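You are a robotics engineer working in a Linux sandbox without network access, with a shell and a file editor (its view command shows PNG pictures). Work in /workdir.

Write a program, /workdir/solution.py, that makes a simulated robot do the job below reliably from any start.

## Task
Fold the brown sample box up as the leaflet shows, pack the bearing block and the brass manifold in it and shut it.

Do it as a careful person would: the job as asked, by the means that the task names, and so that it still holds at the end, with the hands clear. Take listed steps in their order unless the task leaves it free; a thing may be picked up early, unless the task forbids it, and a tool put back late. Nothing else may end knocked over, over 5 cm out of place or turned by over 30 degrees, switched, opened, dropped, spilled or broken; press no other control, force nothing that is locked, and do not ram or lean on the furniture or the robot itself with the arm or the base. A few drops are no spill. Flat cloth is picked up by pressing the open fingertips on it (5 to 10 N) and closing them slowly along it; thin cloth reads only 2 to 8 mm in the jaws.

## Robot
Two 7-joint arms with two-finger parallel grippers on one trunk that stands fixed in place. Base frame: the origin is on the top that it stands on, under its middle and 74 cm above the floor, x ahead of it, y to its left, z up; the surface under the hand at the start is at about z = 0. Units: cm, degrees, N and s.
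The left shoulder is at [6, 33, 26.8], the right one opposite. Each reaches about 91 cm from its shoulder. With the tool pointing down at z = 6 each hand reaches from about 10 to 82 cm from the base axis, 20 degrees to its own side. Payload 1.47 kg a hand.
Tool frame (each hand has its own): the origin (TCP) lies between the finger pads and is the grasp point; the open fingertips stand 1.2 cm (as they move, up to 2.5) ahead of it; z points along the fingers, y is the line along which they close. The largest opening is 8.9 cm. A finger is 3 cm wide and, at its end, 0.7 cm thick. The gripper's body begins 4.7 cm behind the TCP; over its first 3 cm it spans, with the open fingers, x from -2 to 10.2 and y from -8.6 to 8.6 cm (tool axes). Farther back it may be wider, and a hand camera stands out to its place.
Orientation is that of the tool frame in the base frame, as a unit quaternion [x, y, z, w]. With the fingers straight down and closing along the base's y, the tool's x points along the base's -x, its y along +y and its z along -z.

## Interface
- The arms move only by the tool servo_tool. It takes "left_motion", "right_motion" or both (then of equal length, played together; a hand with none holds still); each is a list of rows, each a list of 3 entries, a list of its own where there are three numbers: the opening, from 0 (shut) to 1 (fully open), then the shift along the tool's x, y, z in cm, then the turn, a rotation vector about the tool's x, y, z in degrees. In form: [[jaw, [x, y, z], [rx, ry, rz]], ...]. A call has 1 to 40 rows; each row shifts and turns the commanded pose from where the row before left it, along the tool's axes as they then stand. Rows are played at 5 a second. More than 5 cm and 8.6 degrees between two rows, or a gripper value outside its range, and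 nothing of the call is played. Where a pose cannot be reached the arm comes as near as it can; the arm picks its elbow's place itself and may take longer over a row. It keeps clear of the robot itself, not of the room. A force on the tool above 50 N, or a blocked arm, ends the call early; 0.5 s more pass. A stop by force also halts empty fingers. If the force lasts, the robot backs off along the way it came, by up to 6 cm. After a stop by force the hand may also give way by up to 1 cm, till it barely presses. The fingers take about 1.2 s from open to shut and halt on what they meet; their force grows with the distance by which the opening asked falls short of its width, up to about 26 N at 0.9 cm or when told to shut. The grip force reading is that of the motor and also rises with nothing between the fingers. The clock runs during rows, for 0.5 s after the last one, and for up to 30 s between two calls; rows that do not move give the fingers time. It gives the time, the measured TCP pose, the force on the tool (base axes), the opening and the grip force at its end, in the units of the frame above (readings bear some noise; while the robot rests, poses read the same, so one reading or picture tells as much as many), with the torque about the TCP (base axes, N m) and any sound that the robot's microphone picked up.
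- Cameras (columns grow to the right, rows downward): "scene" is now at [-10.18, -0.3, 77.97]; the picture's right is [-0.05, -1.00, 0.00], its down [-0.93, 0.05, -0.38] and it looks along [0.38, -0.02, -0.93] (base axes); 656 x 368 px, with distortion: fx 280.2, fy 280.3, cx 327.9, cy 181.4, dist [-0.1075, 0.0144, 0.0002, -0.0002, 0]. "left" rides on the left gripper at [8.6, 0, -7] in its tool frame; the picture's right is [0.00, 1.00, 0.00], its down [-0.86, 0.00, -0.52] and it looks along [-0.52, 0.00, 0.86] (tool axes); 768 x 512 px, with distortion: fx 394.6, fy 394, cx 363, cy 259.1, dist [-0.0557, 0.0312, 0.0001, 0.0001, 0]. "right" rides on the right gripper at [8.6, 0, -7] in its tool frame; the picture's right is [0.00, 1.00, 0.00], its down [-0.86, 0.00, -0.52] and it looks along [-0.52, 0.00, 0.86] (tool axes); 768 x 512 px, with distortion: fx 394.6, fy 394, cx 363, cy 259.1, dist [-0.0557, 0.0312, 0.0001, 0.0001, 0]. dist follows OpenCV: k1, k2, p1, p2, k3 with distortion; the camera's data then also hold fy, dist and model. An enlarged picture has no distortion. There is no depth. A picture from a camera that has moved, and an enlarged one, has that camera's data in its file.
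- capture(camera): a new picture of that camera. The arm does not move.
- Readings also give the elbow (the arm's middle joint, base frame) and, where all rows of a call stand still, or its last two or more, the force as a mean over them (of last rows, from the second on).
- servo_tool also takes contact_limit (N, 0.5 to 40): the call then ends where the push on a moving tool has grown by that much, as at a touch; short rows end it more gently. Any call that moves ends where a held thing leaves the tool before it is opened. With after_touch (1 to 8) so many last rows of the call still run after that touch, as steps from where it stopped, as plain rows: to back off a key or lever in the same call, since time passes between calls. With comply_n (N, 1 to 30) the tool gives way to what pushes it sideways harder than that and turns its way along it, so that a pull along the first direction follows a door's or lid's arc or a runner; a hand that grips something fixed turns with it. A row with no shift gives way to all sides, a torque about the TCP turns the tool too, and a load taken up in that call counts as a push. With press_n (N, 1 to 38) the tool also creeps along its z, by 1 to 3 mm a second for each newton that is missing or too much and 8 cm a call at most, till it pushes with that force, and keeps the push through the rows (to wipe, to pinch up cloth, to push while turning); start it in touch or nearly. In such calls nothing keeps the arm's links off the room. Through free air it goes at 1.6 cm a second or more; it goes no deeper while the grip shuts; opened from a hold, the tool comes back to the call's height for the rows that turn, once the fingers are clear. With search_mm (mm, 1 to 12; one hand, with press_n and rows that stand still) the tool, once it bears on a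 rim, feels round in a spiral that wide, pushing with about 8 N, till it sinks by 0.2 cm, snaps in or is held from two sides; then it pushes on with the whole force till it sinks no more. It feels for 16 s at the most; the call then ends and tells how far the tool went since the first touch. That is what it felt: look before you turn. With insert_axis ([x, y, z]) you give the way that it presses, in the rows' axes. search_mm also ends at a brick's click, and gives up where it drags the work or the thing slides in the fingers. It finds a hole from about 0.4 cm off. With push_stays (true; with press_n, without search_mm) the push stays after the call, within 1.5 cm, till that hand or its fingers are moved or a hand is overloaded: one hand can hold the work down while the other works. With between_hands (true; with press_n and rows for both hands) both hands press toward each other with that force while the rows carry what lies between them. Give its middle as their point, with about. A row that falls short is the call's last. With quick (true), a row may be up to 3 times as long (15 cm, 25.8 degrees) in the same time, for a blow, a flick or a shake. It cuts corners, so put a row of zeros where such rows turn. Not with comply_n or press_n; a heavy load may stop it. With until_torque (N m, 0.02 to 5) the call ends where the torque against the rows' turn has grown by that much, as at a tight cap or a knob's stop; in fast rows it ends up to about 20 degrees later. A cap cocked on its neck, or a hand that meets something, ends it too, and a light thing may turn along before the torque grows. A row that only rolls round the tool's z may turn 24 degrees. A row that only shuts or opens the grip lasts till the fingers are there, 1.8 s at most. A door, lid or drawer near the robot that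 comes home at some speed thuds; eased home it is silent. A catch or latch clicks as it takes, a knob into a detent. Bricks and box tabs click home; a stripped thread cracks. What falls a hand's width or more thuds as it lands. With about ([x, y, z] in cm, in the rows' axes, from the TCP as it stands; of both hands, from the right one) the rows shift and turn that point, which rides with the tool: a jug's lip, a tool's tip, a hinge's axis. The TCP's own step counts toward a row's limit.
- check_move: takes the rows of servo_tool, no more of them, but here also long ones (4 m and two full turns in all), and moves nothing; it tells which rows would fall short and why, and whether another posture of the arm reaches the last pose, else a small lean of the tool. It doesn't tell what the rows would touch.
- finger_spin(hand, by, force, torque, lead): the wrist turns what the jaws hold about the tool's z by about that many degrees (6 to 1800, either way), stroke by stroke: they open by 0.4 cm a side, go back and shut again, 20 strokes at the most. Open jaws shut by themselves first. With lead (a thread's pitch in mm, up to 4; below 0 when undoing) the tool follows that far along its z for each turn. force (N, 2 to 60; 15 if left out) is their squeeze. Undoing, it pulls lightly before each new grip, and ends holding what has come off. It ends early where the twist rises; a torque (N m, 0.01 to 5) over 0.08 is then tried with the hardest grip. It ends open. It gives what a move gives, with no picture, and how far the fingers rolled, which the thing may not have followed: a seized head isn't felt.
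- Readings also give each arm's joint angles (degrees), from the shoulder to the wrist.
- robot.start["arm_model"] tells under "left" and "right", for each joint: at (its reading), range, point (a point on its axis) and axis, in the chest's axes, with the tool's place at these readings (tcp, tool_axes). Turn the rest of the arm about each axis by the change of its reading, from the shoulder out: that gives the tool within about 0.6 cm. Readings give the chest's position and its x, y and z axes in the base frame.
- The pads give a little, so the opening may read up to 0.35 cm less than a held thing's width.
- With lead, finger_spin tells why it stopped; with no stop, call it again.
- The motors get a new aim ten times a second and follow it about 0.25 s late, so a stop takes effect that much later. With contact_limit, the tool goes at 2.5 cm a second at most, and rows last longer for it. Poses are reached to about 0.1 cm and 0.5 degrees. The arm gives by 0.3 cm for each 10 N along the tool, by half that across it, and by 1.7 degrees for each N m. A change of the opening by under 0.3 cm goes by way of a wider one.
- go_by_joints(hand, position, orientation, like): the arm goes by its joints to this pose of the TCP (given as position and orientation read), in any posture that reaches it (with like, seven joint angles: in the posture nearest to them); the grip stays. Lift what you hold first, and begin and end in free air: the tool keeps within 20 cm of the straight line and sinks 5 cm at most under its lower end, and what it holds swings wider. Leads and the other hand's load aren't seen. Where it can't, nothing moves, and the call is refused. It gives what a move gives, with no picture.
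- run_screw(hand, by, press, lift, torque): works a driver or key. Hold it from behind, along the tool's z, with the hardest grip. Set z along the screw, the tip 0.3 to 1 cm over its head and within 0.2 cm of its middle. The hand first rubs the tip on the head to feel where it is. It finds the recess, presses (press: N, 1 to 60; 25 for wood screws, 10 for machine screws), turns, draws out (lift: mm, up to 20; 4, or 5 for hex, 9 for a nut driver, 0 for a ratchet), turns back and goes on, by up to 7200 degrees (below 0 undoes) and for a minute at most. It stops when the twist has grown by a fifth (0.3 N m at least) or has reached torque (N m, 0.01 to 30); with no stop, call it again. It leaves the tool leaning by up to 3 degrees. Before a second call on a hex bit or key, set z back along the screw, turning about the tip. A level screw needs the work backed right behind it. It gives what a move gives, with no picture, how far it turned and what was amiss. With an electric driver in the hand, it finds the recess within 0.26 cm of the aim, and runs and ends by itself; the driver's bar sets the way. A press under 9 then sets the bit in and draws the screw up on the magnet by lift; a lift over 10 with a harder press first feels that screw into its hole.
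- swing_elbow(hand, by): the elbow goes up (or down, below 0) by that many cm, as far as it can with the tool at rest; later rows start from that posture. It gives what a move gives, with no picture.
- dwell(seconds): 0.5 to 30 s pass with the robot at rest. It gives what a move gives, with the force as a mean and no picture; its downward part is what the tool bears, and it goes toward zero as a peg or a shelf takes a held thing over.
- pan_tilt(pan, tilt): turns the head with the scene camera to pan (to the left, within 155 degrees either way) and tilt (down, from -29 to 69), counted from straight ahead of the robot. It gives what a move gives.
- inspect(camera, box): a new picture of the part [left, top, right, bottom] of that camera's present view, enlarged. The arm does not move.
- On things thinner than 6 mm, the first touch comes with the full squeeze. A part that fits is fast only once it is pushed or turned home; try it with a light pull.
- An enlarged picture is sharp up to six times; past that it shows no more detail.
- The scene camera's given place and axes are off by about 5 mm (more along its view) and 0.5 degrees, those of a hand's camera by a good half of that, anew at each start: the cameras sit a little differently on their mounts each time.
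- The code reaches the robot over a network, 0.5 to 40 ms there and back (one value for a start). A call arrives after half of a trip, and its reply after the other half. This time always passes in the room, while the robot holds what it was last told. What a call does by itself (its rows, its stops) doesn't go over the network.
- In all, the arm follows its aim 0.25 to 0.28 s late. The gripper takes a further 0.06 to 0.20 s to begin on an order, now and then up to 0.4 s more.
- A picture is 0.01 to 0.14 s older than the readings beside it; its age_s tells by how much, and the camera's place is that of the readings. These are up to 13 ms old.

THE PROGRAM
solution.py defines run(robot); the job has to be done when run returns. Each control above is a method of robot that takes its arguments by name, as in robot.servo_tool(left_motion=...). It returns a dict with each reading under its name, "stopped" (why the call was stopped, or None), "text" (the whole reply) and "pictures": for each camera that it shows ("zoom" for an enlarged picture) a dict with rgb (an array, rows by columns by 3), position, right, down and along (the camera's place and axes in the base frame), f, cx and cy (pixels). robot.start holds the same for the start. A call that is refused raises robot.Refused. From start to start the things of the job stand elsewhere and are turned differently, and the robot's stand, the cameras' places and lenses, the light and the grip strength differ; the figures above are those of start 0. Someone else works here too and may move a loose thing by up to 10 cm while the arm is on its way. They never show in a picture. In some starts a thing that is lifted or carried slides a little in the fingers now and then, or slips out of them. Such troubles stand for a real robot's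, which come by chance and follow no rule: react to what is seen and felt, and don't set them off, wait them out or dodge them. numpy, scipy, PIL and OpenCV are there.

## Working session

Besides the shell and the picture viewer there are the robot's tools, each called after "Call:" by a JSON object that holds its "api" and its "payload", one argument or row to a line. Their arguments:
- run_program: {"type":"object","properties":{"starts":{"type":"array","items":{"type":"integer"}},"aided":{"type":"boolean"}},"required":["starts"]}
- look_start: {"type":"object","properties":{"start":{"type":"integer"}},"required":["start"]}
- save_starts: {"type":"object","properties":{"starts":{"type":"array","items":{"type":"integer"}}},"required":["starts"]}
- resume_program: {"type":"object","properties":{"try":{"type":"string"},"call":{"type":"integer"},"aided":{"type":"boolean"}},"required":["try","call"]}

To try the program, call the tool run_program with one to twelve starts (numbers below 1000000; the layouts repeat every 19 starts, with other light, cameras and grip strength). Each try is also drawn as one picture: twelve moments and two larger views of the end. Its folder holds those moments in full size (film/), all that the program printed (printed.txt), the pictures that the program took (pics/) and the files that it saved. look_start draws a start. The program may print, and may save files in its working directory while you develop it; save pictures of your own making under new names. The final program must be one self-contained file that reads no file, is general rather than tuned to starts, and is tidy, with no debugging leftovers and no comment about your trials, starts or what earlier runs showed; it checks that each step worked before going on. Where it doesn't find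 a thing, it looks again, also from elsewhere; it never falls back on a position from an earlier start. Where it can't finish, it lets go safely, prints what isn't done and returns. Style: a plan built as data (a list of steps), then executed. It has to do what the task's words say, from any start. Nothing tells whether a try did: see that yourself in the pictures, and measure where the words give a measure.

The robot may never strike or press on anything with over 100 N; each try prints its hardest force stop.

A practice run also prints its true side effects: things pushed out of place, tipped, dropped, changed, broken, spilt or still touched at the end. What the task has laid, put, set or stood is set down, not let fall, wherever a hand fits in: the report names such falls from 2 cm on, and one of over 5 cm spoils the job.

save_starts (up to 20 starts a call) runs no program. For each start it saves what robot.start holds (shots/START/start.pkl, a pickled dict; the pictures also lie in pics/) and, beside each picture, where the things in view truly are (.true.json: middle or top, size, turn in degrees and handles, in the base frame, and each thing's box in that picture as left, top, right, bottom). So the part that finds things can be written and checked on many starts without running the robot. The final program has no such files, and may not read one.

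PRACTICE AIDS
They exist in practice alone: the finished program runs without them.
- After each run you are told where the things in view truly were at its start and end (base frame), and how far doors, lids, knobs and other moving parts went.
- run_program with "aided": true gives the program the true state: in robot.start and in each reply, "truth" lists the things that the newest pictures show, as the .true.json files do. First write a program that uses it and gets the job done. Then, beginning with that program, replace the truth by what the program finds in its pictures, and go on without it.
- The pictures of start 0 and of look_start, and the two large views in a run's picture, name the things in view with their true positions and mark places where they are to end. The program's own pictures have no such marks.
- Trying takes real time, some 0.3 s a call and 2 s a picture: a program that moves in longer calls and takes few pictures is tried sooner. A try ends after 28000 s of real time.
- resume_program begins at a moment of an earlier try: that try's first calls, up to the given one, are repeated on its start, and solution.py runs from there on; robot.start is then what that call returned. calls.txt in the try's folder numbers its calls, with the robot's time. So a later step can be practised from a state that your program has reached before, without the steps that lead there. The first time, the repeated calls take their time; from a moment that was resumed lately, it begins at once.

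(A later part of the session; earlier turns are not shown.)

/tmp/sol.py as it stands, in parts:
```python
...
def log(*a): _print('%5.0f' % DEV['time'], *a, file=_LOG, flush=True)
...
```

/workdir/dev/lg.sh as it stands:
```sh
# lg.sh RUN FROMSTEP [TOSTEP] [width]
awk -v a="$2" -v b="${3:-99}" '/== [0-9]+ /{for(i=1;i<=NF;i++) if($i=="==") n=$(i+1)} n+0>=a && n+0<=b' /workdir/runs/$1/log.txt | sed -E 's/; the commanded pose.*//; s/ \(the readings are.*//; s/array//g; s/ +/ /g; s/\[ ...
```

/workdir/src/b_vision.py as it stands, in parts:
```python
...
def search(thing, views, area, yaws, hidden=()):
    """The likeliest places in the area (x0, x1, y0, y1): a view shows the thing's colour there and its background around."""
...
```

Call:
{"api": "run_program", "payload": {
  "starts": [13,1,6,0],
  "aided": true
}}

```text
start 13: the program ran to its end; ended at 466 s after 285 calls; force stops 2, the hardest at 58 N; side effects: none; picture: runs/065_start13/film.png
truly, at the start (base frame, cm): brown sample box middle [15.6, -2.5, 0.2], turned 7.0 degrees; bearing block middle [56.1, -35.2, 0.9], turned -60.0 degrees; brown sample box inside top [15.6, -2.4, 0.3], turned 7.0 degrees; brass manifold middle [26.1, 29.0, 0.9], turned -147.0 degrees; leaflet middle [44.9, 3.0, 13.3], turned -92.0 degrees; brown sample box right back ear middle [25.6, 9.5, 0.2], turned to 0.0 degrees (shut 90.0, open 0.0); stapler arm middle [39.5, -30.9, 4.1], turned to -0.0 degrees (shut 0.0, open 9.0); brown sample box right side middle [26.9, -1.1, 0.2], turned to -0.0 degrees (shut 90.0, open 0.0); brown sample box right front ear middle [28.2, -11.8, 0.2], turned to -0.0 degrees (shut 90.0, open 0.0); brown sample box right lid wing middle [23.1, 20.2, 0.2], turned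 to 0.0 degrees (shut 90.0, open 0.0); stapler middle [39.5, -31.0, 1.6], turned 77.0 degrees; brown sample box back wall middle [14.2, 8.3, 0.2], turned to -0.0 degrees (shut 90.0, open 0.0); brown sample box inner wall middle [17.7, -19.5, 0.2], turned to -0.0 degrees (shut 90.0, open 0.0); brown sample box wall top middle [17.3, -16.5, 0.2], turned to -0.0 degrees (shut 90.0, open 0.0); brown sample box front wall middle [16.9, -13.4, 0.2], turned to -0.0 degrees (shut 90.0, open 0.0); brown sample box lid middle [12.9, 18.6, 0.2], turned to 0.0 degrees (shut 90.0, open 0.0)
truly, at the end (base frame, cm): brown sample box middle [27.4, -2.8, 0.2], turned 1.0 degrees; brown sample box inside top [27.4, -2.6, 0.3], turned 1.0 degrees; brass manifold middle [34.1, 42.0, 0.9], turned -147.0 degrees; brown sample box left front ear middle [21.3, -10.8, 3.3], turned to 86.7 degrees (shut 90.0, open 0.0); brown sample box right front ear middle [33.5, -10.7, 3.2], turned to 86.0 degrees (shut 90.0, open 0.0); brown sample box front wall middle [27.5, -13.7, 0.2], turned to 0.0 degrees (shut 90.0, open 0.0); brown sample box wall top middle [27.6, -16.8, 0.2], turned to 0.5 degrees (shut 90.0, open 0.0); brown sample box inner wall middle [27.6, -19.8, 0.2], turned to -0.0 degrees (shut 90.0, open 0.0); brown sample box right side middle [36.3, -2.7, 2.9], turned to 84.7 degrees (shut 90.0, open 0.0); brown sample box left side middle [18.3, -2.9, 2.9], turned to 81.2 degrees (shut 90.0, open 0.0); brown sample box lid flap middle [27.1, 28.5, 0.2], turned to 0.1 degrees (shut 90.0, open 0.0); brown sample box right back ear middle [33.3, 5.2, 3.2], turned to 87.4 degrees (shut 90.0, open 0.0); brown sample box left back ear middle [21.2, 5.3, 3.3], turned to 83.5 degrees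 (shut 90.0, open 0.0); brown sample box lid middle [27.2, 18.6, 0.2], turned to -0.0 degrees (shut 90.0, open 0.0); brown sample box right lid wing middle [37.5, 19.0, 0.2], turned to 0.1 degrees (shut 90.0, open 0.0); brown sample box left lid wing middle [16.9, 18.8, 0.2], turned to 0.1 degrees (shut 90.0, open 0.0)
truly, parts that move: brown sample box right back ear turns from 90 (shut) to 0 (open) degrees: 0 at the start, -17 to 150.1 on the way, 87.4 at the end; stapler arm turns from 0 (shut) to 9 (open) degrees: -0 at the start, -0 to -0 on the way, -0 at the end; brown sample box right side turns from 90 (shut) to 0 (open) degrees: -0 at the start, -0 to 142.4 on the way, 84.7 at the end; brown sample box right front ear turns from 90 (shut) to 0 (open) degrees: -0 at the start, -17 to 147.6 on the way, 86 at the end; brown sample box right lid wing turns from 90 (shut) to 0 (open) degrees: 0 at the start, 0 to 0.1 on the way, 0.1 at the end; brown sample box back wall turns from 90 (shut) to 0 (open) degrees: -0 at the start, -0 to 0.3 on the way, 0 at the end; brown sample box inner wall turns from 90 (shut) to 0 (open) degrees: -0 at the start, -0 to -0 on the way, -0 at the end; brown sample box wall top turns from 90 (shut) to 0 (open) degrees: -0 at the start, -0 to 0.7 on the way, 0.5 at the end

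start 1: the program ran to its end; ended at 312 s after 309 calls; force stops 28, the hardest at 66 N; side effects: none; picture: runs/065_start1/film.png
truly, at the start (base frame, cm): brown sample box middle [-0.3, -16.4, 0.2], turned -9.0 degrees; bearing block middle [50.4, -42.5, 0.9], turned -180.0 degrees; brown sample box inside top [-0.3, -16.2, 0.3], turned -9.0 degrees; brass manifold middle [28.7, 32.1, 0.9], turned -148.0 degrees; stapler arm middle [34.5, -35.9, 4.1], turned to -0.0 degrees (shut 0.0, open 9.0); leaflet middle [33.0, -0.2, 13.3], turned -94.0 degrees; stapler middle [34.5, -36.0, 1.6], turned 77.0 degrees
truly, at the end (base frame, cm): brown sample box middle [23.3, -3.9, 0.2], turned -7.0 degrees; bearing block middle [50.4, -42.5, 0.9], turned -180.0 degrees; brown sample box inside top [23.3, -3.8, 0.3], turned -7.0 degrees; brass manifold middle [29.9, 41.8, 0.9], turned -102.0 degrees; brown sample box lid middle [25.9, 17.2, 0.2], turned to 0.0 degrees (shut 90.0, open 0.0); brown sample box front wall middle [22.0, -14.8, 0.2], turned to 0.0 degrees (shut 90.0, open 0.0); brown sample box lid flap middle [27.1, 27.1, 0.2], turned to 0.2 degrees (shut 90.0, open 0.0); brown sample box wall top middle [21.6, -17.9, 0.2], turned to 0.0 degrees (shut 90.0, open 0.0); brown sample box left lid wing middle [15.7, 18.8, 0.2], turned to 0.2 degrees (shut 90.0, open 0.0); brown sample box right lid wing middle [36.2, 16.3, 0.2], turned to 0.2 degrees (shut 90.0, open 0.0); brown sample box right side middle [34.7, -5.3, 0.2], turned to 0.2 degrees (shut 90.0, open 0.0); brown sample box left side middle [12.0, -2.6, 0.2], turned to 0.2 degrees (shut 90.0, open 0.0); brown sample box right front ear middle [33.3, -16.0, 0.2],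 turned to 0.0 degrees (shut 90.0, open 0.0); brown sample box inner wall middle [21.3, -20.9, 0.2], turned to 0.0 degrees (shut 90.0, open 0.0); brown sample box left front ear middle [10.7, -13.2, 0.2], turned to 0.1 degrees (shut 90.0, open 0.0); brown sample box back wall middle [24.7, 6.9, 0.2], turned to -0.0 degrees (shut 90.0, open 0.0)
truly, parts that move: stapler arm turns from 0 (shut) to 9 (open) degrees: -0 at the start, -0 to -0 on the way, -0 at the end; brown sample box right lid wing turns from 90 (shut) to 0 (open) degrees: 0 at the start, 0 to 0.2 on the way, 0.2 at the end; brown sample box lid flap turns from 90 (shut) to 0 (open) degrees: 0 at the start, 0 to 0.2 on the way, 0.2 at the end; brown sample box lid turns from 90 (shut) to 0 (open) degrees: 0 at the start, -0.1 to 0 on the way, 0 at the end; brown sample box right back ear turns from 90 (shut) to 0 (open) degrees: 0 at the start, 0 to 0.2 on the way, 0.1 at the end; brown sample box back wall turns from 90 (shut) to 0 (open) degrees: -0 at the start, -0 to 0.1 on the way, -0 at the end; brown sample box left lid wing turns from 90 (shut) to 0 (open) degrees: 0 at the start, 0 to 0.2 on the way, 0.2 at the end; brown sample box right side turns from 90 (shut) to 0 (open) degrees: -0 at the start, -0 to 0.2 on the way, 0.2 at the end

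start 6: the program ran to its end; ended at 314 s after 197 calls; force stops 2, the hardest at 50 N; side effects: none; picture: runs/065_start6/film.png
truly, at the start (base frame, cm): brown sample box middle [24.7, 29.7, 0.2], turned -36.0 degrees; bearing block middle [36.7, -20.9, 0.9], turned 55.0 degrees; brown sample box inside top [24.8, 29.8, 0.3], turned -36.0 degrees; brass manifold middle [58.8, 42.0, 0.9], turned -41.0 degrees; leaflet middle [46.1, 9.1, 13.3], turned -133.0 degrees; brown sample box right front ear middle [27.8, 14.3, 0.2], turned to -0.0 degrees (shut 90.0, open 0.0); brown sample box right side middle [34.0, 23.0, 0.2], turned to -0.0 degrees (shut 90.0, open 0.0); brown sample box lid middle [37.1, 47.0, 0.2], turned to 0.0 degrees (shut 90.0, open 0.0); brown sample box lid flap middle [42.9, 55.1, 0.2], turned to 0.0 degrees (shut 90.0, open 0.0); brown sample box left lid wing middle [28.9, 53.3, 0.2], turned to 0.0 degrees (shut 90.0, open 0.0); brown sample box right lid wing middle [45.7, 41.3, 0.2], turned to 0.0 degrees (shut 90.0, open 0.0); brown sample box back wall middle [31.1, 38.6, 0.2], turned to -0.0 degrees (shut 90.0, open 0.0); stapler arm middle [20.3, -14.4, 4.1], turned to -0.0 degrees (shut 0.0, open 9.0); brown sample box front wall middle [18.4, 20.8, 0.2], turned to -0.0 degrees (shut 90.0, open 0.0); brown sample box wall top middle [16.6, 18.3, 0.2], turned to -0.0 degrees (shut 90.0, open 0.0); brown sample box right back ear middle [40.3, 31.8, 0.2], turned to 0.0 degrees (shut 90.0, open 0.0)
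truly, at the end (base frame, cm): brown sample box middle [27.6, -2.0, 0.2], turned -2.0 degrees; bearing block middle [26.2, -34.4, 0.9], turned 105.0 degrees; brown sample box inside top [27.6, -1.9, 0.3], turned -2.0 degrees; brass manifold middle [58.8, 42.0, 0.9], turned -41.0 degrees; brown sample box right side middle [38.8, -2.4, 1.1], turned to 19.9 degrees (shut 90.0, open 0.0); brown sample box left front ear middle [17.9, -12.5, 2.9], turned to -7.5 degrees (shut 90.0, open 0.0); brown sample box front wall middle [27.2, -13.0, 0.2], turned to 0.0 degrees (shut 90.0, open 0.0); brown sample box wall top middle [27.1, -16.1, 0.2], turned to 0.1 degrees (shut 90.0, open 0.0); brown sample box right back ear middle [39.2, 8.3, 1.1], turned to 0.0 degrees (shut 90.0, open 0.0); brown sample box inner wall middle [27.0, -19.1, 0.2], turned to 0.0 degrees (shut 90.0, open 0.0); brown sample box left side middle [18.7, -1.7, 2.9], turned to 84.3 degrees (shut 90.0, open 0.0); brown sample box right front ear middle [38.4, -13.2, 1.1], turned to 0.1 degrees (shut 90.0, open 0.0); brown sample box back wall middle [27.9, 8.9, 0.2], turned to 0.0 degrees (shut 90.0, open 0.0); leaflet middle [66.3, 9.2, 13.3], turned -135.0 degrees; brown sample box right lid wing middle [38.6, 19.3, 0.2], turned to 0.3 degrees (shut 90.0, open 0.0); brown sample box left back ear middle [18.6, 9.0, 2.9], turned to -7.5 degrees (shut 90.0, open 0.0)
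truly, parts that move: brown sample box right front ear turns from 90 (shut) to 0 (open) degrees: -0 at the start, -0 to 0.1 on the way, 0.1 at the end; brown sample box right side turns from 90 (shut) to 0 (open) degrees: -0 at the start, -0 to 47.4 on the way, 19.9 at the end; brown sample box lid turns from 90 (shut) to 0 (open) degrees: 0 at the start, -0.1 to 0.1 on the way, -0 at the end; brown sample box lid flap turns from 90 (shut) to 0 (open) degrees: 0 at the start, 0 to 0.2 on the way, 0.2 at the end; brown sample box left lid wing turns from 90 (shut) to 0 (open) degrees: 0 at the start, 0 to 0.3 on the way, 0.3 at the end; brown sample box right lid wing turns from 90 (shut) to 0 (open) degrees: 0 at the start, 0 to 0.3 on the way, 0.3 at the end; brown sample box back wall turns from 90 (shut) to 0 (open) degrees: -0 at the start, -0.1 to 0.1 on the way, 0 at the end; stapler arm turns from 0 (shut) to 9 (open) degrees: -0 at the start, -0 to -0 on the way, -0 at the end

start 0: the program ran to its end; ended at 589 s after 410 calls; force stops 11, the hardest at 71 N; side effects: none; picture: runs/065_start0/film.png
truly, at the start (base frame, cm): brown sample box middle [4.8, 15.9, 0.2], turned 2.0 degrees; bearing block middle [50.9, -12.7, 0.9], turned 148.0 degrees; brown sample box inside top [4.8, 16.0, 0.3], turned 2.0 degrees; brass manifold middle [23.6, 24.3, 0.9], turned 85.0 degrees; leaflet middle [39.2, 28.6, 13.3], turned -89.0 degrees; stapler arm middle [34.5, -10.9, 4.1], turned to -0.0 degrees (shut 0.0, open 9.0); stapler middle [34.5, -11.0, 1.6], turned 77.0 degrees; notebook middle [45.0, 71.0, 0.7], turned -82.0 degrees; brown sample box right front ear middle [16.6, 5.6, 0.2], turned to -0.0 degrees (shut 90.0,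 open 0.0); brown sample box right side middle [16.2, 16.3, 0.2], turned to -0.0 degrees (shut 90.0, open 0.0); brown sample box right lid wing middle [14.3, 37.9, 0.2], turned to 0.0 degrees (shut 90.0, open 0.0); brown sample box right back ear middle [15.8, 27.1, 0.2], turned to 0.0 degrees (shut 90.0, open 0.0)
truly, at the end (base frame, cm): brown sample box middle [28.1, -2.6, 0.2], turned 2.0 degrees; bearing block middle [50.9, -12.7, 0.9], turned 148.0 degrees; brown sample box inside top [28.1, -2.4, 0.3], turned 2.0 degrees; brass manifold middle [24.0, 52.2, 0.9], turned 85.0 degrees; brown sample box left front ear middle [22.1, -10.8, 3.3], turned to 86.0 degrees (shut 90.0, open 0.0); brown sample box right front ear middle [34.2, -10.5, 3.1], turned to 86.4 degrees (shut 90.0, open 0.0); brown sample box front wall middle [28.3, -13.5, 0.2], turned to 0.0 degrees (shut 90.0, open 0.0); brown sample box wall top middle [28.4, -16.6, 0.2], turned to 0.6 degrees (shut 90.0, open 0.0); brown sample box inner wall middle [28.5, -19.7, 0.2], turned to -0.0 degrees (shut 90.0, open 0.0); brown sample box left side middle [19.0, -2.8, 2.9], turned to 80.6 degrees (shut 90.0, open 0.0); brown sample box right side middle [36.9, -2.4, 2.9], turned to 85.1 degrees (shut 90.0, open 0.0); brown sample box lid flap middle [27.2, 28.6, 0.2], turned to 0.0 degrees (shut 90.0, open 0.0); brown sample box lid middle [27.5, 18.7, 0.2], turned to 0.0 degrees (shut 90.0, open 0.0); brown sample box right back ear middle [33.8, 5.6, 3.1], turned to 86.4 degrees (shut 90.0, open 0.0); brown sample box left lid wing middle [17.2, 18.8, 0.2], turned to 0.1 degrees (shut 90.0, open 0.0); brown sample box right lid wing middle [37.8, 19.3, 0.2], turned to 0.2 degrees (shut 90.0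, open 0.0)
truly, parts that move: stapler arm turns from 0 (shut) to 9 (open) degrees: -0 at the start, -0 to -0 on the way, -0 at the end; brown sample box right front ear turns from 90 (shut) to 0 (open) degrees: -0 at the start, -19.3 to 148.5 on the way, 86.4 at the end; brown sample box right side turns from 90 (shut) to 0 (open) degrees: -0 at the start, -0 to 143.3 on the way, 85.1 at the end; brown sample box right lid wing turns from 90 (shut) to 0 (open) degrees: 0 at the start, 0 to 0.2 on the way, 0.2 at the end; brown sample box right back ear turns from 90 (shut) to 0 (open) degrees: 0 at the start, -19.2 to 148.2 on the way, 86.4 at the end; brown sample box inner wall turns from 90 (shut) to 0 (open) degrees: -0 at the start, -0 to -0 on the way, -0 at the end; brown sample box front wall turns from 90 (shut) to 0 (open) degrees: -0 at the start, -0.1 to 0.1 on the way, 0 at the end; brown sample box back wall turns from 90 (shut) to 0 (open) degrees: -0 at the start, -0 to 0.3 on the way, -0 at the end
```

```bash
cd /workdir; sh dev/lg.sh 065_start1 3 3 140 | grep -v pressed | head -64
```

```text
 69 == 3 lay the blank out call 41 real 114
 69 drag [('right', (7, 5, 0), ([-0.2, -0.1, -1.]))] [8.07 -12.25 -8.61]
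 78 <11> box (-0.1 -16.8 -8.3) err 0.15 -0.38 0.7 sh 1.00
 88 dragged r tip [17.17 -7.54 0.53] err [-0.03 0.03 0.44] F [-5 -2 13] w 0.0 [28 -5 35 160 21 34 48]
 90 <13> box (9.5 -12.1 -6.7) err 0.20 -0.38 0.3 sh 1.00
 90 drag [('left', (0, 25, 0), ([-0.2, 0. , -1.])), ('right', (0, 0, 0), ([-0.2, -0.1, -1.]))] [21.64 -5.11 -1.83]
 95 <16> box (9.3 -11.6 -6.7) err 0.01 0.14 0.3 sh 1.00
 101 >> stopped in row 6 (right hand): F changed by as much as was asked
 101 dragged l tip [13.47 13.81 0.58] err [0. 0. 0.] F [0 0 1] w 0.0 [27 -24 43 172 41 41 28]
 101 dragged r tip [10.96 -10.61 0.54] err [0. 0. 0.] F [0 -3 8] w 0.0 [36 -17 40 169 37 37 44]
 102 <19> box (10.4 -11.0 -7.0) err -0.05 0.21 0.0 sh 1.00
 102 drag [('left', (0, 25, 0), ([-0.2, 0. , -1.])), ('right', (0, 0, 0), ([-0.2, -0.1, -1.]))] [22.69 -4.38 -1.54]
 107 >> stopped in row 2 (right hand): F passed its limit at 50 N
 107 dragged l tip [13.42 13.73 0.58] err [0. 0. 0.] F [0 0 3] w 0.0 [27 -23 42 172 40 40 27]
 107 dragged r tip [10.3 -11.01 0.57] err [0. 0. 0.] F [0 0 2] w 0.0 [37 -19 41 170 39 38 45]
 108 <22> box (10.5 -10.9 -7.1) err -0.03 0.15 -0.1 sh 1.00
 108 drag [('left', (0, 21, 0), ([0., 0., -1.])), ('right', (0, 0, 0), ([0., 0., -1.]))] [26.2 -2.5 -0.]
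 114 <25> box (10.5 -11.0 -7.3) err -0.00 0.13 -0.3 sh 0.93
 120 >> stopped in row 4 (right hand): F passed its limit at 50 N
 120 dragged l tip [13.62 10.07 0.26] err [0. 0. 0.] F [0 0 2] w 0.0 [40 -20 41 174 32 25 47]
 120 dragged r tip [11.09 -10.73 0.27] err [0. 0. 0.] F [0 0 1] w 0.0 [53 -22 34 176 29 25 62]
 122 <28> box (10.8 -10.8 -7.3) err -0.01 0.18 -0.3 sh 0.96
 122 drag [('left', (0, 21, 0), ([0., 0., -1.])), ('right', (0, 0, 0), ([0., 0., -1.]))] [26.2 -2.5 0.]
 126 >> stopped in row 4 (right hand): F passed its limit at 50 N
 126 dragged l tip [14.23 10.31 0.27] err [0. 0. 0.] F [-1 1 2] w 0.0 [39 -20 41 174 32 25 45]
 126 dragged r tip [11.69 -10.44 0.29] err [0. 0. 0.] F [1 -1 1] w 0.0 [50 -21 36 175 30 25 60]
 128 <31> box (11.3 -10.8 -7.6) err 0.01 -0.07 -0.6 sh 0.96
 128 drag [('left', (0, 21, 0), ([0., 0., -1.])), ('right', (0, 0, 0), ([0., 0., -1.]))] [26.2 -2.5 -0.]
 132 >> stopped in row 4 (right hand): F passed its limit at 50 N
 132 dragged l tip [14.56 10.12 0.28] err [0. 0. 0.] F [0 0 1] w 0.0 [38 -19 41 173 32 24 44]
 132 dragged r tip [12.02 -10.25 0.31] err [0. 0. 0.] F [1 0 2] w 0.0 [48 -20 37 175 30 25 59]
 134 <34> box (11.7 -10.6 -7.5) err 0.00 0.03 -0.5 sh 0.95
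 134 drag [('left', (0, 21, 0), ([0., 0., -1.])), ('right', (0, 0, 0), ([0., 0., -1.]))] [26.2 -2.5 0.]
 138 >> stopped in row 3 (right hand): F passed its limit at 50 N
 138 dragged l tip [14.87 10.36 0.28] err [0. 0. 0.] F [0 0 1] w 0.0 [37 -19 42 173 32 25 44]
 138 dragged r tip [12.08 -10.27 0.3] err [0. 0. 0.] F [0 0 0] w 0.0 [47 -21 39 175 32 25 58]
 140 <37> box (12.0 -10.5 -7.5) err -0.03 -0.02 0.5 sh 0.94
 140 drag [('left', (0, 21, 0), ([0., 0., -1.])), ('right', (0, 0, 0), ([0., 0., -1.]))] [26.2 -2.5 -0.]
 145 >> stopped in row 4 (right hand): F changed by as much as was asked
 145 dragged l tip [15.23 10.46 0.29] err [0. 0. 0.] F [0 0 2] w 0.0 [36 -19 41 173 32 24 42]
 145 dragged r tip [12.63 -10.1 0.28] err [0. 0. 0.] F [0 -2 8] w 0.0 [44 -20 40 174 31 25 57]
 146 <40> box (12.6 -10.2 -7.6) err -0.03 -0.02 0.4 sh 0.94
 146 drag [('left', (0, 21, 0), ([0., 0., -1.])), ('right', (0, 0, 0), ([0., 0., -1.]))] [26.2 -2.5 -0.]
 151 >> stopped in row 3 (right hand): F passed its limit at 50 N
 151 dragged l tip [15.68 10.72 0.27] err [0. 0. 0.] F [0 0 0] w 0.0 [35 -19 42 173 32 25 42]
 151 dragged r tip [12.97 -10.05 0.27] err [0. 0. 0.] F [-1 -1 2] w 0.0 [43 -20 41 174 32 25 56]
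 152 <43> box (12.8 -10.1 -7.9) err -0.04 -0.18 0.1 sh 0.95
 152 drag [('left', (0, 21, 0), ([0., 0., -1.])), ('right', (0, 0, 0), ([0., 0., -1.]))] [26.2 -2.5 0.]
 158 >> stopped in row 8 (right hand): F passed its limit at 50 N
 158 dragged l tip [17.5 12.03 0.28] err [0. 0. 0.] F [0 1 2] w 0.0 [33 -20 38 174 31 24 38]
 158 dragged r tip [15.06 -8.7 0.29] err [0. 0. 0.] F [0 0 1] w 0.0 [36 -16 41 171 27 23 54]
 160 <46> box (14.4 -9.2 -7.9) err -0.03 -0.18 0.1 sh 1.00
 160 drag [('left', (0, 21, 0), ([0., 0., -1.])), ('right', (0, 0, 0), ([0., 0., -1.]))] [26.2 -2.5 0.]
 164 >> stopped in row 3 (right hand): F passed its limit at 50 N
 164 dragged l tip [17.5 11.58 0.29] err [0. 0. 0.] F [-1 2 1] w 0.0 [32 -19 40 173 30 24 38]
 164 dragged r tip [14.64 -9.05 0.29] err [0. 0. 0.] F [0 0 1] w 0.0 [35 -16 44 171 28 24 56]
 166 <49> box (14.6 -9.1 -8.1) err -0.15 -0.16 -0.1 sh 0.94
 166 drag [('left', (0, 21, 0), ([0., 0., -1.])), ('right', (0, 0, 0), ([0., 0., -1.]))] [26.2 -2.5 0.]
 170 >> stopped in row 3 (right hand): F passed its limit at 50 N
 170 dragged l tip [17.8 11.83 0.28] err [0. 0. 0.] F [-1 1 1] w 0.0 [32 -19 39 174 31 24 37]
 170 dragged r tip [15.04 -8.78 0.3] err [0. 0. 0.] F [1 -1 0] w 0.0 [34 -16 44 170 29 24 54]
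 172 <52> box (14.9 -8.9 -8.2) err -0.10 -0.25 -0.2 sh 0.95
 172 drag [('left', (0, 21, 0), ([0., 0., -1.])), ('right', (0, 0, 0), ([0., 0., -1.]))] [26.2 -2.5 -0.]
 177 >> stopped in row 5 (right hand): F passed its limit at 50 N
```

```bash
cd /workdir; sh dev/lg.sh 065_start13 3 99 140 | grep -v -E "pressed|holds"
```

```text
 93 == 3 lay the blank out call 62 real 154
 93 drag [('left', (0, 11, 0), ([0., 0., -1.])), ('right', (0, -12, 0), ([-0.2, -0. , -1.]))] [26.31 -2.47 0.45]
 99 elbow l tip [33.31 41.58 15.7] err [0.01 0.04 0.] F [0 0 0] w 5.68 [23 -20 -41 138 -7 76 -158]
 104 <14> box (15.7 -2.5 7.2) err 0.06 0.01 0.2 sh 1.00
 115 dragged l tip [28.58 8.45 0.26] err [0.26 -0.09 0.31] F [-5 0 12] w 0.0 [-3 1 50 157 -2 23 44]
 115 dragged r tip [27.9 -14.37 0.56] err [-0.12 0.09 0.46] F [-6 -1 17] w 0.0 [-23 -3 60 156 16 36 28]
 116 <17> box (26.8 -2.5 4.5) err 0.11 0.21 0.5 sh 1.00
 116 drag [('left', (0, 21, 0), ([0., 0., -1.])), ('right', (0, -4, 0), ([0., 0., -1.]))] [27. -2.5 -0.]
 119 elbow l tip [28.51 8.48 16.08] err [0.18 -0.04 0.03] F [0 -1 1] w 0.0 [36 -25 11 148 6 56 39]
 122 elbow r tip [28. -14.4 16.27] err [-0.02 0.06 0.16] F [0 0 0] w 0.0 [2 -28 30 145 20 72 24]
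 123 <20> box (26.8 -2.3 4.6) err 0.07 0.38 0.6 sh 0.97
 129 dragged l tip [27.54 18.46 0.27] err [0.2 -0.02 0.32] F [-4 0 9] w 0.0 [29 -12 6 171 4 21 29]
 129 dragged r tip [27.08 -6.4 0.27] err [0.1 0.12 0.32] F [2 2 7] w 0.0 [-5 2 55 156 -4 23 58]
 130 <23> box (26.9 -2.3 2.8) err 0.03 0.36 -0.2 sh 1.00
 130 drag [('left', (0, 21, 0), ([0., 0., -1.])), ('right', (0, -4, 0), ([0., 0., -1.]))] [27. -2.5 0.]
 135 dragged l tip [27.44 18.38 0.26] err [0.25 -0.09 0.31] F [-4 0 8] w 0.0 [29 -13 6 171 4 21 30]
 135 dragged r tip [27.07 -6.36 0.27] err [0.08 0.16 0.32] F [2 1 6] w 0.0 [-5 2 56 156 -5 22 57]
 137 <26> box (27.2 -2.4 1.7) err 0.05 0.31 -0.3 sh 0.97
 137 drag [('left', (0, 25, 0), ([0., 0., -1.])), ('right', (0, -4, 0), ([0., 0., -1.]))] [27. -2.5 0.]
 138 <29> box (27.1 -2.3 1.8) err 0.00 0.41 -0.2 sh 0.96
 143 dragged l tip [27.38 22.43 0.27] err [0.26 -0.03 0.32] F [-4 3 8] w 0.0 [26 -17 0 176 1 22 25]
 143 dragged r tip [27.09 -6.36 0.26] err [0.13 0.18 0.31] F [1 0 7] w 0.0 [-9 3 60 156 -6 23 57]
 144 <32> box (27.2 -2.3 1.0) err 0.01 0.46 0.0 sh 0.96
 149 elbow r tip [26.88 -6.49 19.77] err [-0.08 0.05 0.22] F [0 -1 0] w 0.0 [21 -29 28 142 14 65 40]
 159 <38> box (27.0 -2.7 1.0) err -0.16 0.08 -0.0 sh 0.99
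 159 <38> box (27.2 -2.7 0.8) err 0.01 0.10 -0.2 
 159 mounts [0.08 -0.33 -0.01 -0.34 0.41 0.19] [-0.05 -0.41 0.62 -0.54 -0.13 -0.05]
 159 == 4 fold up the near side wall call 122 real 323
 162 <40> box (27.3 -2.7 0.8) err 0.05 0.13 -0.2 nw=2 sh 1.00
 162 <40> box (27.3 -2.7 0.8) err 0.05 0.13 -0.2 sh 1.00
 174 <41> box (27.3 -2.5 0.9) err 0.08 0.27 -0.1 sh 1.00
 174 <41> box (27.3 -2.5 0.9) err 0.08 0.27 -0.1 sh 1.00
 178 touch l tip [2.55 0.2 0.46] err [-0.26 0.18 0.29] F [3 1 5] w 4.08 [-20 -36 104 146 54 37 131]
 183 lifted l tip [0.29 0.11 4.03] err [-0.3 0.1 0.05] F [0 0 0] w 3.97 [-15 -36 93 145 48 42 131]
 185 touch l tip [2.57 0.22 0.45] err [-0.25 0.2 0.28] F [3 0 5] w 4.06 [-20 -36 104 146 54 37 131]
 190 lifted l tip [0.32 0.1 4.05] err [-0.28 0.09 0.07] F [0 0 0] w 4.01 [-15 -36 93 145 48 42 131]
 192 touch l tip [2.6 0.2 0.45] err [-0.22 0.18 0.28] F [3 0 6] w 4.07 [-20 -36 104 146 54 37 131]
 197 lifted l tip [0.32 0.09 4.06] err [-0.28 0.08 0.08] F [0 0 0] w 4.01 [-15 -36 93 145 48 42 131]
 198 TROUBLE the edge did not come up
 198 l tip [-12.49 -0.67 3.96] err [0.3 -0.15 0.02] F [-1 0 1] w 4.01 [-8 -37 92 146 49 43 136]
 198 r tip [-0.02 -5.13 0.28] err [0.41 0.4 1.15] F [0 0 29] w 0.0 [43 -2 10 162 71 12 -16]
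 209 elbow l tip [14.1 -3.38 21.63] err [0.24 -0.13 0.07] F [0 0 0] w 4.01 [57 -22 22 136 2 64 168]
 211 <43> box (27.2 -2.8 0.8) err 0.09 0.14 -0.2 sh 1.00
 211 <43> box (27.2 -2.8 0.8) err 0.09 0.14 -0.2 sh 1.00
 223 <44> box (27.2 -2.6 0.9) err 0.12 0.28 -0.1 sh 1.00
 223 <44> box (27.2 -2.6 0.9) err 0.12 0.28 -0.1 sh 1.00
 228 touch l tip [3.19 -0.02 0.21] err [0.36 -0.02 0.04] F [14 -2 1] w 4.31 [-38 -14 120 149 17 24 157]
 233 lifted l tip [1.54 -0.01 4.04] err [0.22 -0.01 0.06] F [11 -5 6] w 4.31 [-14 -14 92 148 16 32 155]
 237 elbow l tip [14.8 -3.46 19.53] err [0.37 -0.14 -0.03] F [0 -1 0] w 4.01 [43 -22 34 138 7 60 162]
 239 [45l] nw=18
 239 <45> box (27.4 -2.6 0.5) err 0.08 0.28 0.5 nw=19 sh 1.00
 239 <45> box (27.4 -2.6 0.5) err 0.08 0.28 0.5 sh 1.00
 252 bent 143.7 l tip [-5.06 0.09 2.88] err [-0.08 0.1 0.29] F [8 -4 10] w 4.14 [-22 -31 98 150 37 27 136]
 264 elbow l tip [19.62 -1.17 19.66] err [0.35 0.02 0.1] F [0 0 1] w 3.99 [43 -23 26 140 5 59 156]
 266 [46l] nw=85 nfe=-10 nbe=-10
 266 <46> box (27.5 -2.6 0.6) err 0.10 0.26 0.6 nw=85 sh 0.95
 266 <46> box (27.5 -2.6 0.6) err 0.10 0.26 0.6 sh 0.95
 266 == 5 fold up the far side wall call 185 real 562
 271 touch l tip [3.29 0.07 0.27] err [0.47 0.07 0.1] F [2 1 0] w 4.03 [46 25 -1 119 7 40 131]
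 276 lifted l tip [1.37 0.08 4.26] err [0.76 0.09 0.28] F [6 1 1] w 4.17 [48 18 -1 122 6 44 134]
 280 [47l] fw=19
 280 <47> box (27.5 -2.6 0.7) err 0.18 0.25 0.7 fw=20 sh 0.95
 280 <47> box (27.5 -2.6 0.7) err 0.18 0.25 0.7 sh 0.95
 292 bent 144.5 l tip [-4.4 -0.09 2.61] err [0.88 -0.07 0.6] F [7 2 8] w 4.2 [43 20 3 122 18 54 123]
 305 [48l] fw=84 ffe=-5 fbe=-5
 305 <48> box (27.4 -2.7 0.6) err 0.10 0.24 -0.4 fw=85 sh 0.95
 305 <48> box (27.4 -2.7 0.6) err 0.10 0.24 -0.4 sh 0.95
 305 == 6 fold in the far back ear call 203 real 652
 315 ear l tip [5.89 5.03 1.66] err [0.22 -0.02 0.06] F [-1 0 0] w 0.03 [65 8 -15 146 -12 22 137]
 325 [49l] fw=78 fbe=88
 325 <49> box (27.5 -2.7 0.8) err 0.18 0.22 -0.2 fw=81 fbe=88 sh 0.95
 325 <49> box (27.5 -2.7 0.8) err 0.18 0.22 -0.2 sh 0.95
 325 == 7 fold in the far front ear call 210 real 699
 332 <51> box (27.3 -2.9 0.4) err 0.09 0.15 -0.6 fw=79 ffe=-6 sh 0.95
 332 <51> box (27.3 -2.9 0.4) err 0.09 0.15 -0.6 sh 0.95
 344 <52> box (27.3 -3.1 0.4) err 0.10 -0.05 0.4 sh 0.94
 344 <52> box (27.3 -3.1 0.4) err 0.10 -0.05 0.4 sh 0.94
 353 ear r tip [5.49 -4.95 1.63] err [-0.16 0.08 0.03] F [0 -1 0] w 0.0 [-11 1 54 155 -18 20 135]
 364 elbow r tip [31.84 -13.4 19.61] err [-0.08 0.08 0.06] F [0 0 0] w 0.0 [22 -30 14 145 7 64 106]
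 365 [53r] ffe=86
 365 <53> box (27.3 -3.1 0.4) err 0.10 -0.06 0.4 fw=81 ffe=88 sh 0.95
 365 <53> box (27.3 -3.1 0.4) err 0.10 -0.06 0.4 sh 0.95
 365 == 8 straighten the far side wall call 231 real 788
 372 [54r] fw=85
 372 <54> box (27.3 -3.1 0.3) err 0.09 -0.08 0.3 fw=86 sh 0.95
 372 <54> box (27.3 -3.1 0.3) err 0.09 -0.08 0.3 sh 0.95
 372 == 9 fold in the near front ear call 235 real 807
 386 ear r tip [-5.38 -5.24 1.72] err [-0.13 0.03 0.12] F [1 -1 0] w 0.0 [130 -47 -88 156 -57 52 108]
 396 elbow r tip [22.73 -13.33 19.62] err [-0.03 0.02 0.07] F [0 0 -1] w 0.0 [67 -45 -16 154 -10 71 74]
 399 [55r] nw=81 nfe=87
 399 <55> box (27.3 -3.1 0.3) err 0.08 -0.06 0.3 nw=82 nfe=88 sh 1.00
 399 <55> box (27.3 -3.1 0.3) err 0.08 -0.06 0.3 sh 1.00
 399 == 10 fold in the near back ear call 245 real 869
 404 elbow l tip [27.49 7.51 19.8] err [0.15 0.01 -0.06] F [-1 0 0] w 0.03 [53 -46 -16 164 14 43 31]
 407 <57> box (27.3 -2.8 0.4) err 0.01 0.14 0.4 nbe=-10 sh 1.00
 407 <57> box (27.3 -2.8 0.4) err 0.01 0.14 0.4 sh 1.00
 417 <58> box (27.4 -2.6 0.6) err 0.14 0.19 0.6 sh 1.00
 417 <58> box (27.4 -2.6 0.6) err 0.14 0.19 0.6 sh 1.00
 427 ear l tip [-4.97 5.16 1.66] err [0.27 -0.12 0.06] F [0 1 0] w 0.03 [24 2 35 150 10 32 65]
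 438 [59l] nbe=84
 438 <59> box (27.4 -2.6 0.5) err 0.11 0.24 0.5 nbe=88 sh 1.00
 438 <59> box (27.4 -2.6 0.5) err 0.11 0.24 0.5 sh 1.00
 438 == 11 straighten the near side wall call 264 real 961
 444 >> stopped in row 4 (right hand): F passed its limit at 58 N
 444 TROUBLE stopped in row 4 (right hand): F passed its limit at 58 N
 444 l tip [0.09 29.9 25.02] err [0. 0. 0.] F [0 0 0] w 0.03 [-1 -55 10 150 9 84 95]
 444 r tip [-0.2 -4.99 0.32] err [0. 0. 0.] F [-8 -10 49] w 0.0 [122 -15 -84 169 3 1 34]
 452 <61> box (27.4 -2.7 0.4) err 0.03 0.13 0.4 sh 1.00
 452 <61> box (27.4 -2.7 0.4) err 0.03 0.13 0.4 sh 1.00
 463 >> stopped in row 4 (right hand): F passed its limit at 55 N
 463 TROUBLE stopped in row 4 (right hand): F passed its limit at 55 N
 463 l tip [0.05 30.01 25.02] err [0. 0. 0.] F [0 0 0] w 0.03 [-1 -55 11 150 9 84 95]
 463 r tip [0.15 -4.82 0.36] err [0. 0. 0.] F [-8 -12 52] w 0.0 [124 -15 -85 168 6 2 31]
 466 PRINT Not done: straighten the near side wall; fold up the front wall; roll the inner wall over the ears; 
 466 END call 285 real 1022
```

```bash
cd /workdir; cat > dev/drags.py <<'E'
import sys,re
for r in sys.argv[1:]:
    L=open('/workdir/runs/%s/log.txt'%r).read().split('\n'); out=[]
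    for i,l in enumerate(L):
        if ' drag [' in l: spots=re.findall(r"'(\w)\w+', \(([-\d., ]+), 0\), array\(\[ *([-\d.]+) *, *([-\d.]+)",l); stop=''; P=[]; D=[]
        if 'pressed' in l and 'tip' in l and 'spots' in dir(): P.append(l)
        m=re.search(r'stopped in row (\d+) \((\w).*?(limit at \d+|as much)',l)
        if m: stop='%s%s %s'%(m.group(2),m.group(1),m.group(3)[-2:])
        if 'dragged' in l:
            D.append(l)
            if len(D)==len(spots):
                g=lambda l:[float(x) for x in re.search(r'tip \[(.*?)\]',l).group(1).split()]
                f=lambda l:re.search(r'F \[(.*?)\]',l).group(1).split()[2]
                print(r[4:],' | '.join('%s(%s)%s (%.0f,%.0f) F%s d%.0f'%(s[0],s[1].replace(' ',''),'L' if float(s[2]) or float(s[3]) else '',*g(p)[:2],f(p),((g(p)[0]-g(d)[0])**2+(g(p)[1]-g(d)[1])**2)**.5) for s,p,d in zip(spots,P,D)),stop)
E
python dev/drags.py 065_start0 065_start6; python dev/drags.py 065_start1 | tail -17
```

```text
start0 l(0,-4)L (5,11) F14 d1 l6 ch
start0 l(7,-3)L (13,12) F12 d1 l3 ch
start0 l(7,-3)L (13,12) F19 d1 l4 ch
start0 l(7,-3) (14,11) F13 d2 l6 50
start0 l(0,0)L (7,13) F17 d0 l3 ch
start0 l(0,0)L (8,12) F17 d1 l5 ch
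start0 l(0,0)L (8,12) F13 d0 l2 50
start0 l(0,0)L (8,12) F21 d0 l3 60
start0 l(0,0)L (9,12) F16 d1 l4 ch
start0 l(0,0)L (9,11) F17 d0 l2 50
start0 l(0,0)L (9,11) F16 d1 l4 71
start0 l(0,0)L (10,11) F18 d0 l3 50
start0 l(0,0) (10,11) F10 d0 l2 50
start0 l(0,0) (10,10) F7 d1 l5 50
start0 l(10.5,8)L (21,19) F18 d2 | r(0,-12)L (12,-2) F10 d1 
start0 l(10.5,8)L (22,18) F13 d2 | r(0,-12)L (12,-3) F15 d1 
start0 l(10.5,8) (23,16) F9 d9 | r(0,-12) (14,-4) F10 d8 
start0 l(0,11) (19,15) F7 d12 | r(0,-12) (19,-8) F6 d12 
start0 l(0,25) (26,22) F6 d0 | r(0,-4) (28,-7) F11 d0 
start6 l(0,25) (39,50) F16 d20 | r(0,-4) (22,26) F4 d24 
start6 l(0,25) (34,37) F9 d19 | r(0,-4) (24,10) F4 d20 
start6 l(0,25) (29,25) F11 d3 | r(0,-4) (26,-4) F7 d3 
start1 l(0,21) (20,13) F8 d0 | r(0,-4) (17,-12) F14 d0 r3 50
start1 l(0,21) (20,13) F10 d0 | r(0,-4) (17,-12) F8 d0 r3 50
start1 l(0,21) (21,13) F7 d0 | r(0,-4) (17,-11) F10 d1 r4 50
start1 l(0,21) (21,14) F10 d1 | r(0,-4) (18,-11) F10 d1 r3 50
start1 l(0,21) (22,14) F10 d1 | r(0,-4) (18,-11) F11 d2 r7 50
start1 l(0,25) (23,18) F6 d0 | r(0,-4) (19,-10) F14 d0 r2 50
start1 l(0,25) (23,18) F9 d0 | r(0,-4) (19,-10) F18 d1 r3 ch
start1 l(0,25) (24,19) F10 d0 | r(0,-4) (20,-10) F7 d1 r3 66
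start1 l(0,25) (24,19) F10 d1 | r(0,-4) (20,-10) F10 d1 r4 50
start1 l(0,25) (25,19) F11 d0 | r(0,-4) (21,-9) F14 d0 r3 50
start1 l(0,25) (25,19) F10 d1 | r(0,-4) (21,-9) F12 d1 r4 50
start1 l(0,25) (25,20) F9 d0 | r(0,-4) (21,-9) F12 d0 r3 50
start1 l(0,25) (25,20) F13 d0 | r(0,-4) (22,-9) F12 d0 r3 50
start1 l(0,25) (26,20) F11 d0 | r(0,-4) (22,-9) F15 d0 r3 50
start1 l(0,25) (26,20) F14 d0 | r(0,-4) (22,-9) F15 d0 r3 50
start1 l(0,25) (26,20) F10 d0 | r(0,-4) (22,-9) F12 d0 r3 50
start1 l(0,25) (26,20) F16 d0 | r(0,-4) (22,-9) F16 d1 r4 50
```

```bash
cd /workdir; sh dev/lg.sh 065_start6 4 99 140 | grep -v -E "^ *[0-9]+ <" | tail -32;  sh dev/lg.sh 065_start0 4 99 140 | grep -E "TROUBLE|>>|touch|lifted|holds"
```

```text
 202 == 4 fold up the near side wall call 129 real 435
 217 holds r tip [0.26 -4.91 0.28] err [0.55 0.61 1.03] F [-1 -1 28] w 0.0 [74 -1 -19 161 72 11 -15]
 222 touch l tip [3.35 -0.16 0.24] err [0.53 -0.16 0.07] F [10 0 0] w 4.13 [-32 -12 113 153 14 23 157]
 226 lifted l tip [1.53 -0.17 4.07] err [0.41 -0.15 0.09] F [14 -6 9] w 4.29 [-6 -15 84 150 20 32 149]
 230 elbow l tip [14.59 -1.94 19.54] err [-0.02 0.01 -0.02] F [-1 0 0] w 3.99 [59 -23 19 140 2 60 165]
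 233 [43l] nw=18
 247 bent 143.6 l tip [-4.99 0.06 2.89] err [0.06 0.04 0.35] F [6 -1 11] w 4.1 [-18 -32 96 152 40 25 132]
 260 elbow l tip [19.3 0.3 19.43] err [-0.1 0.3 -0.13] F [0 0 1] w 4.01 [68 -24 3 143 -5 60 162]
 262 [44l] nw=84 nfe=-8 nbe=-8
 262 == 5 fold up the far side wall call 163 real 573
 266 >> stopped in row 2 (left hand): F passed its limit at 50 N
 266 TROUBLE stopped in row 2 (left hand): F passed its limit at 50 N
 266 l tip [12.78 -0.56 2.22] err [0. 0. 0.] F [0 0 -1] w 3.98 [70 26 -27 118 22 44 117]
 266 r tip [0.13 -5.11 0.39] err [0. 0. 0.] F [-2 -3 8] w 0.0 [73 -1 -19 161 72 11 -15]
 291 holds r tip [0.05 -4.63 0.28] err [0.42 0.55 1.09] F [-1 -1 30] w 0.0 [62 0 -7 161 73 10 -14]
 295 touch l tip [3.35 -0.03 0.22] err [0.5 -0.03 0.05] F [9 -1 0] w 4.17 [71 28 -26 119 24 42 117]
 300 lifted l tip [1.53 0.03 4.2] err [0.51 0.04 0.22] F [7 -1 2] w 4.09 [74 20 -28 122 19 45 122]
 305 [48l] fw=20
 309 >> stopped in row 11 (left hand): F passed its limit at 50 N
 309 TROUBLE stopped in row 11 (left hand): F passed its limit at 50 N
 309 l tip [12.49 1.49 1.43] err [0. 0. 0.] F [0 1 1] w 3.99 [74 26 -32 120 25 45 114]
 309 r tip [-0.09 -4.78 0.4] err [0. 0. 0.] F [0 -2 5] w 0.0 [62 -1 -7 161 74 10 -15]
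 314 PRINT Not done: fold up the far side wall; fold in the far back ear; fold in the far front ear; straighten
 314 END call 197 real 686
 301 >> stopped in row 3 (right hand): F passed its limit at 50 N
 301 TROUBLE stopped in row 3 (right hand): F passed its limit at 50 N
 326 holds r tip [-0.16 -4.93 0.3] err [0.53 0.63 0.74] F [2 1 29] w 0.03 [100 -2 -49 162 67 12 -16]
 330 touch l tip [3.39 0.04 0.19] err [0.55 0.05 0.02] F [11 -1 4] w 4.19 [-31 -20 113 148 30 27 148]
 335 lifted l tip [1.61 -0.02 3.97] err [0.48 -0.01 -0.01] F [13 -2 7] w 4.29 [-16 -16 93 147 21 33 151]
 389 holds r tip [0.11 -4.93 0.29] err [0.41 0.55 1.03] F [-1 1 30] w 0.03 [95 -1 -44 161 68 12 -17]
 394 touch l tip [3.32 -0. 0.2] err [0.5 0. 0.03] F [7 -1 0] w 4.11 [50 25 -5 119 10 40 129]
 398 lifted l tip [0.96 -0.08 3.98] err [0.09 -0.09 -0.] F [0 0 0] w 4.0 [51 19 -5 122 9 44 132]
 401 touch l tip [3.15 -0.12 0.32] err [0.33 -0.11 0.15] F [5 0 1] w 4.09 [50 25 -5 119 10 40 129]
 405 lifted l tip [0.97 -0.07 3.85] err [0.23 -0.07 -0.13] F [4 -1 -1] w 4.09 [51 19 -5 122 9 44 132]
 430 holds r tip [0.08 -4.86 0.28] err [0.48 0.54 0.98] F [-1 -1 32] w 0.03 [95 -1 -44 161 68 12 -16]
 493 holds l tip [0.14 5.38 0.31] err [0.26 -0.39 0.76] F [-1 -1 28] w 0.0 [152 -22 -122 165 -31 -13 58]
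 567 >> stopped in row 4 (right hand): F passed its limit at 52 N
 567 TROUBLE stopped in row 4 (right hand): F passed its limit at 52 N
 585 >> stopped in row 4 (right hand): F passed its limit at 50 N
 585 TROUBLE stopped in row 4 (right hand): F passed its limit at 50 N
```

```bash
cd /workdir; sh dev/lg.sh 065_start13 4 99 140 | grep -E "holds"; sh dev/lg.sh 065_start0 10 99 140 | grep -v "<"; tail -12 runs/065_start13/calls.txt | cut -c1-220
```

```text
 174 holds r tip [0.02 -4.97 0.28] err [0.41 0.41 1.15] F [0 0 29] w 0.0 [43 -2 10 162 71 12 -16]
 223 holds r tip [-0.05 -4.88 0.28] err [0.37 0.51 1.12] F [0 -2 30] w 0.0 [42 -2 12 162 72 12 -17]
 344 holds l tip [0.27 5.31 0.32] err [0.65 -0.46 0.92] F [-1 0 31] w 0.03 [150 -23 -116 166 -18 -13 47]
 417 holds r tip [-0.1 -4.7 0.27] err [0.4 0.72 0.75] F [-1 -1 30] w 0.0 [124 -15 -85 169 3 1 34]
 545 == 10 fold in the near back ear call 380 real 1215
 550 elbow l tip [27.68 7.52 19.7] err [-0.01 -0.27 -0.16] F [0 -1 0] w 0.0 [45 -44 -8 163 23 44 25]
 567 >> stopped in row 4 (right hand): F passed its limit at 52 N
 567 TROUBLE stopped in row 4 (right hand): F passed its limit at 52 N
 567 l tip [-0.04 29.69 25.05] err [0. 0. 0.] F [-1 1 -1] w 0.0 [0 -55 10 150 8 84 96]
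 567 r tip [0.26 -4.64 0.36] err [0. 0. 0.] F [-7 -11 49] w 0.03 [127 -15 -89 167 3 2 31]
 585 >> stopped in row 4 (right hand): F passed its limit at 50 N
 585 TROUBLE stopped in row 4 (right hand): F passed its limit at 50 N
 585 l tip [-0.04 29.63 25.05] err [0. 0. 0.] F [0 0 0] w 0.0 [0 -55 10 150 8 84 96]
 585 r tip [0.14 -5.07 0.37] err [0. 0. 0.] F [-9 -11 49] w 0.03 [124 -15 -86 167 6 3 30]
 589 PRINT Not done: fold in the near back ear; straighten the near side wall; fold up the front wall; roll the
 589 END call 410 real 1286
274 451.6 s servo_tool
275 451.6 s capture
276 451.6 s capture
277 456.2 s servo_tool
278 457.6 s servo_tool
279 459.1 s servo_tool
280 460.4 s servo_tool
281 461.9 s servo_tool
282 463.1 s servo_tool
283 463.8 s servo_tool
284 465.0 s servo_tool
285 466.3 s servo_tool
```

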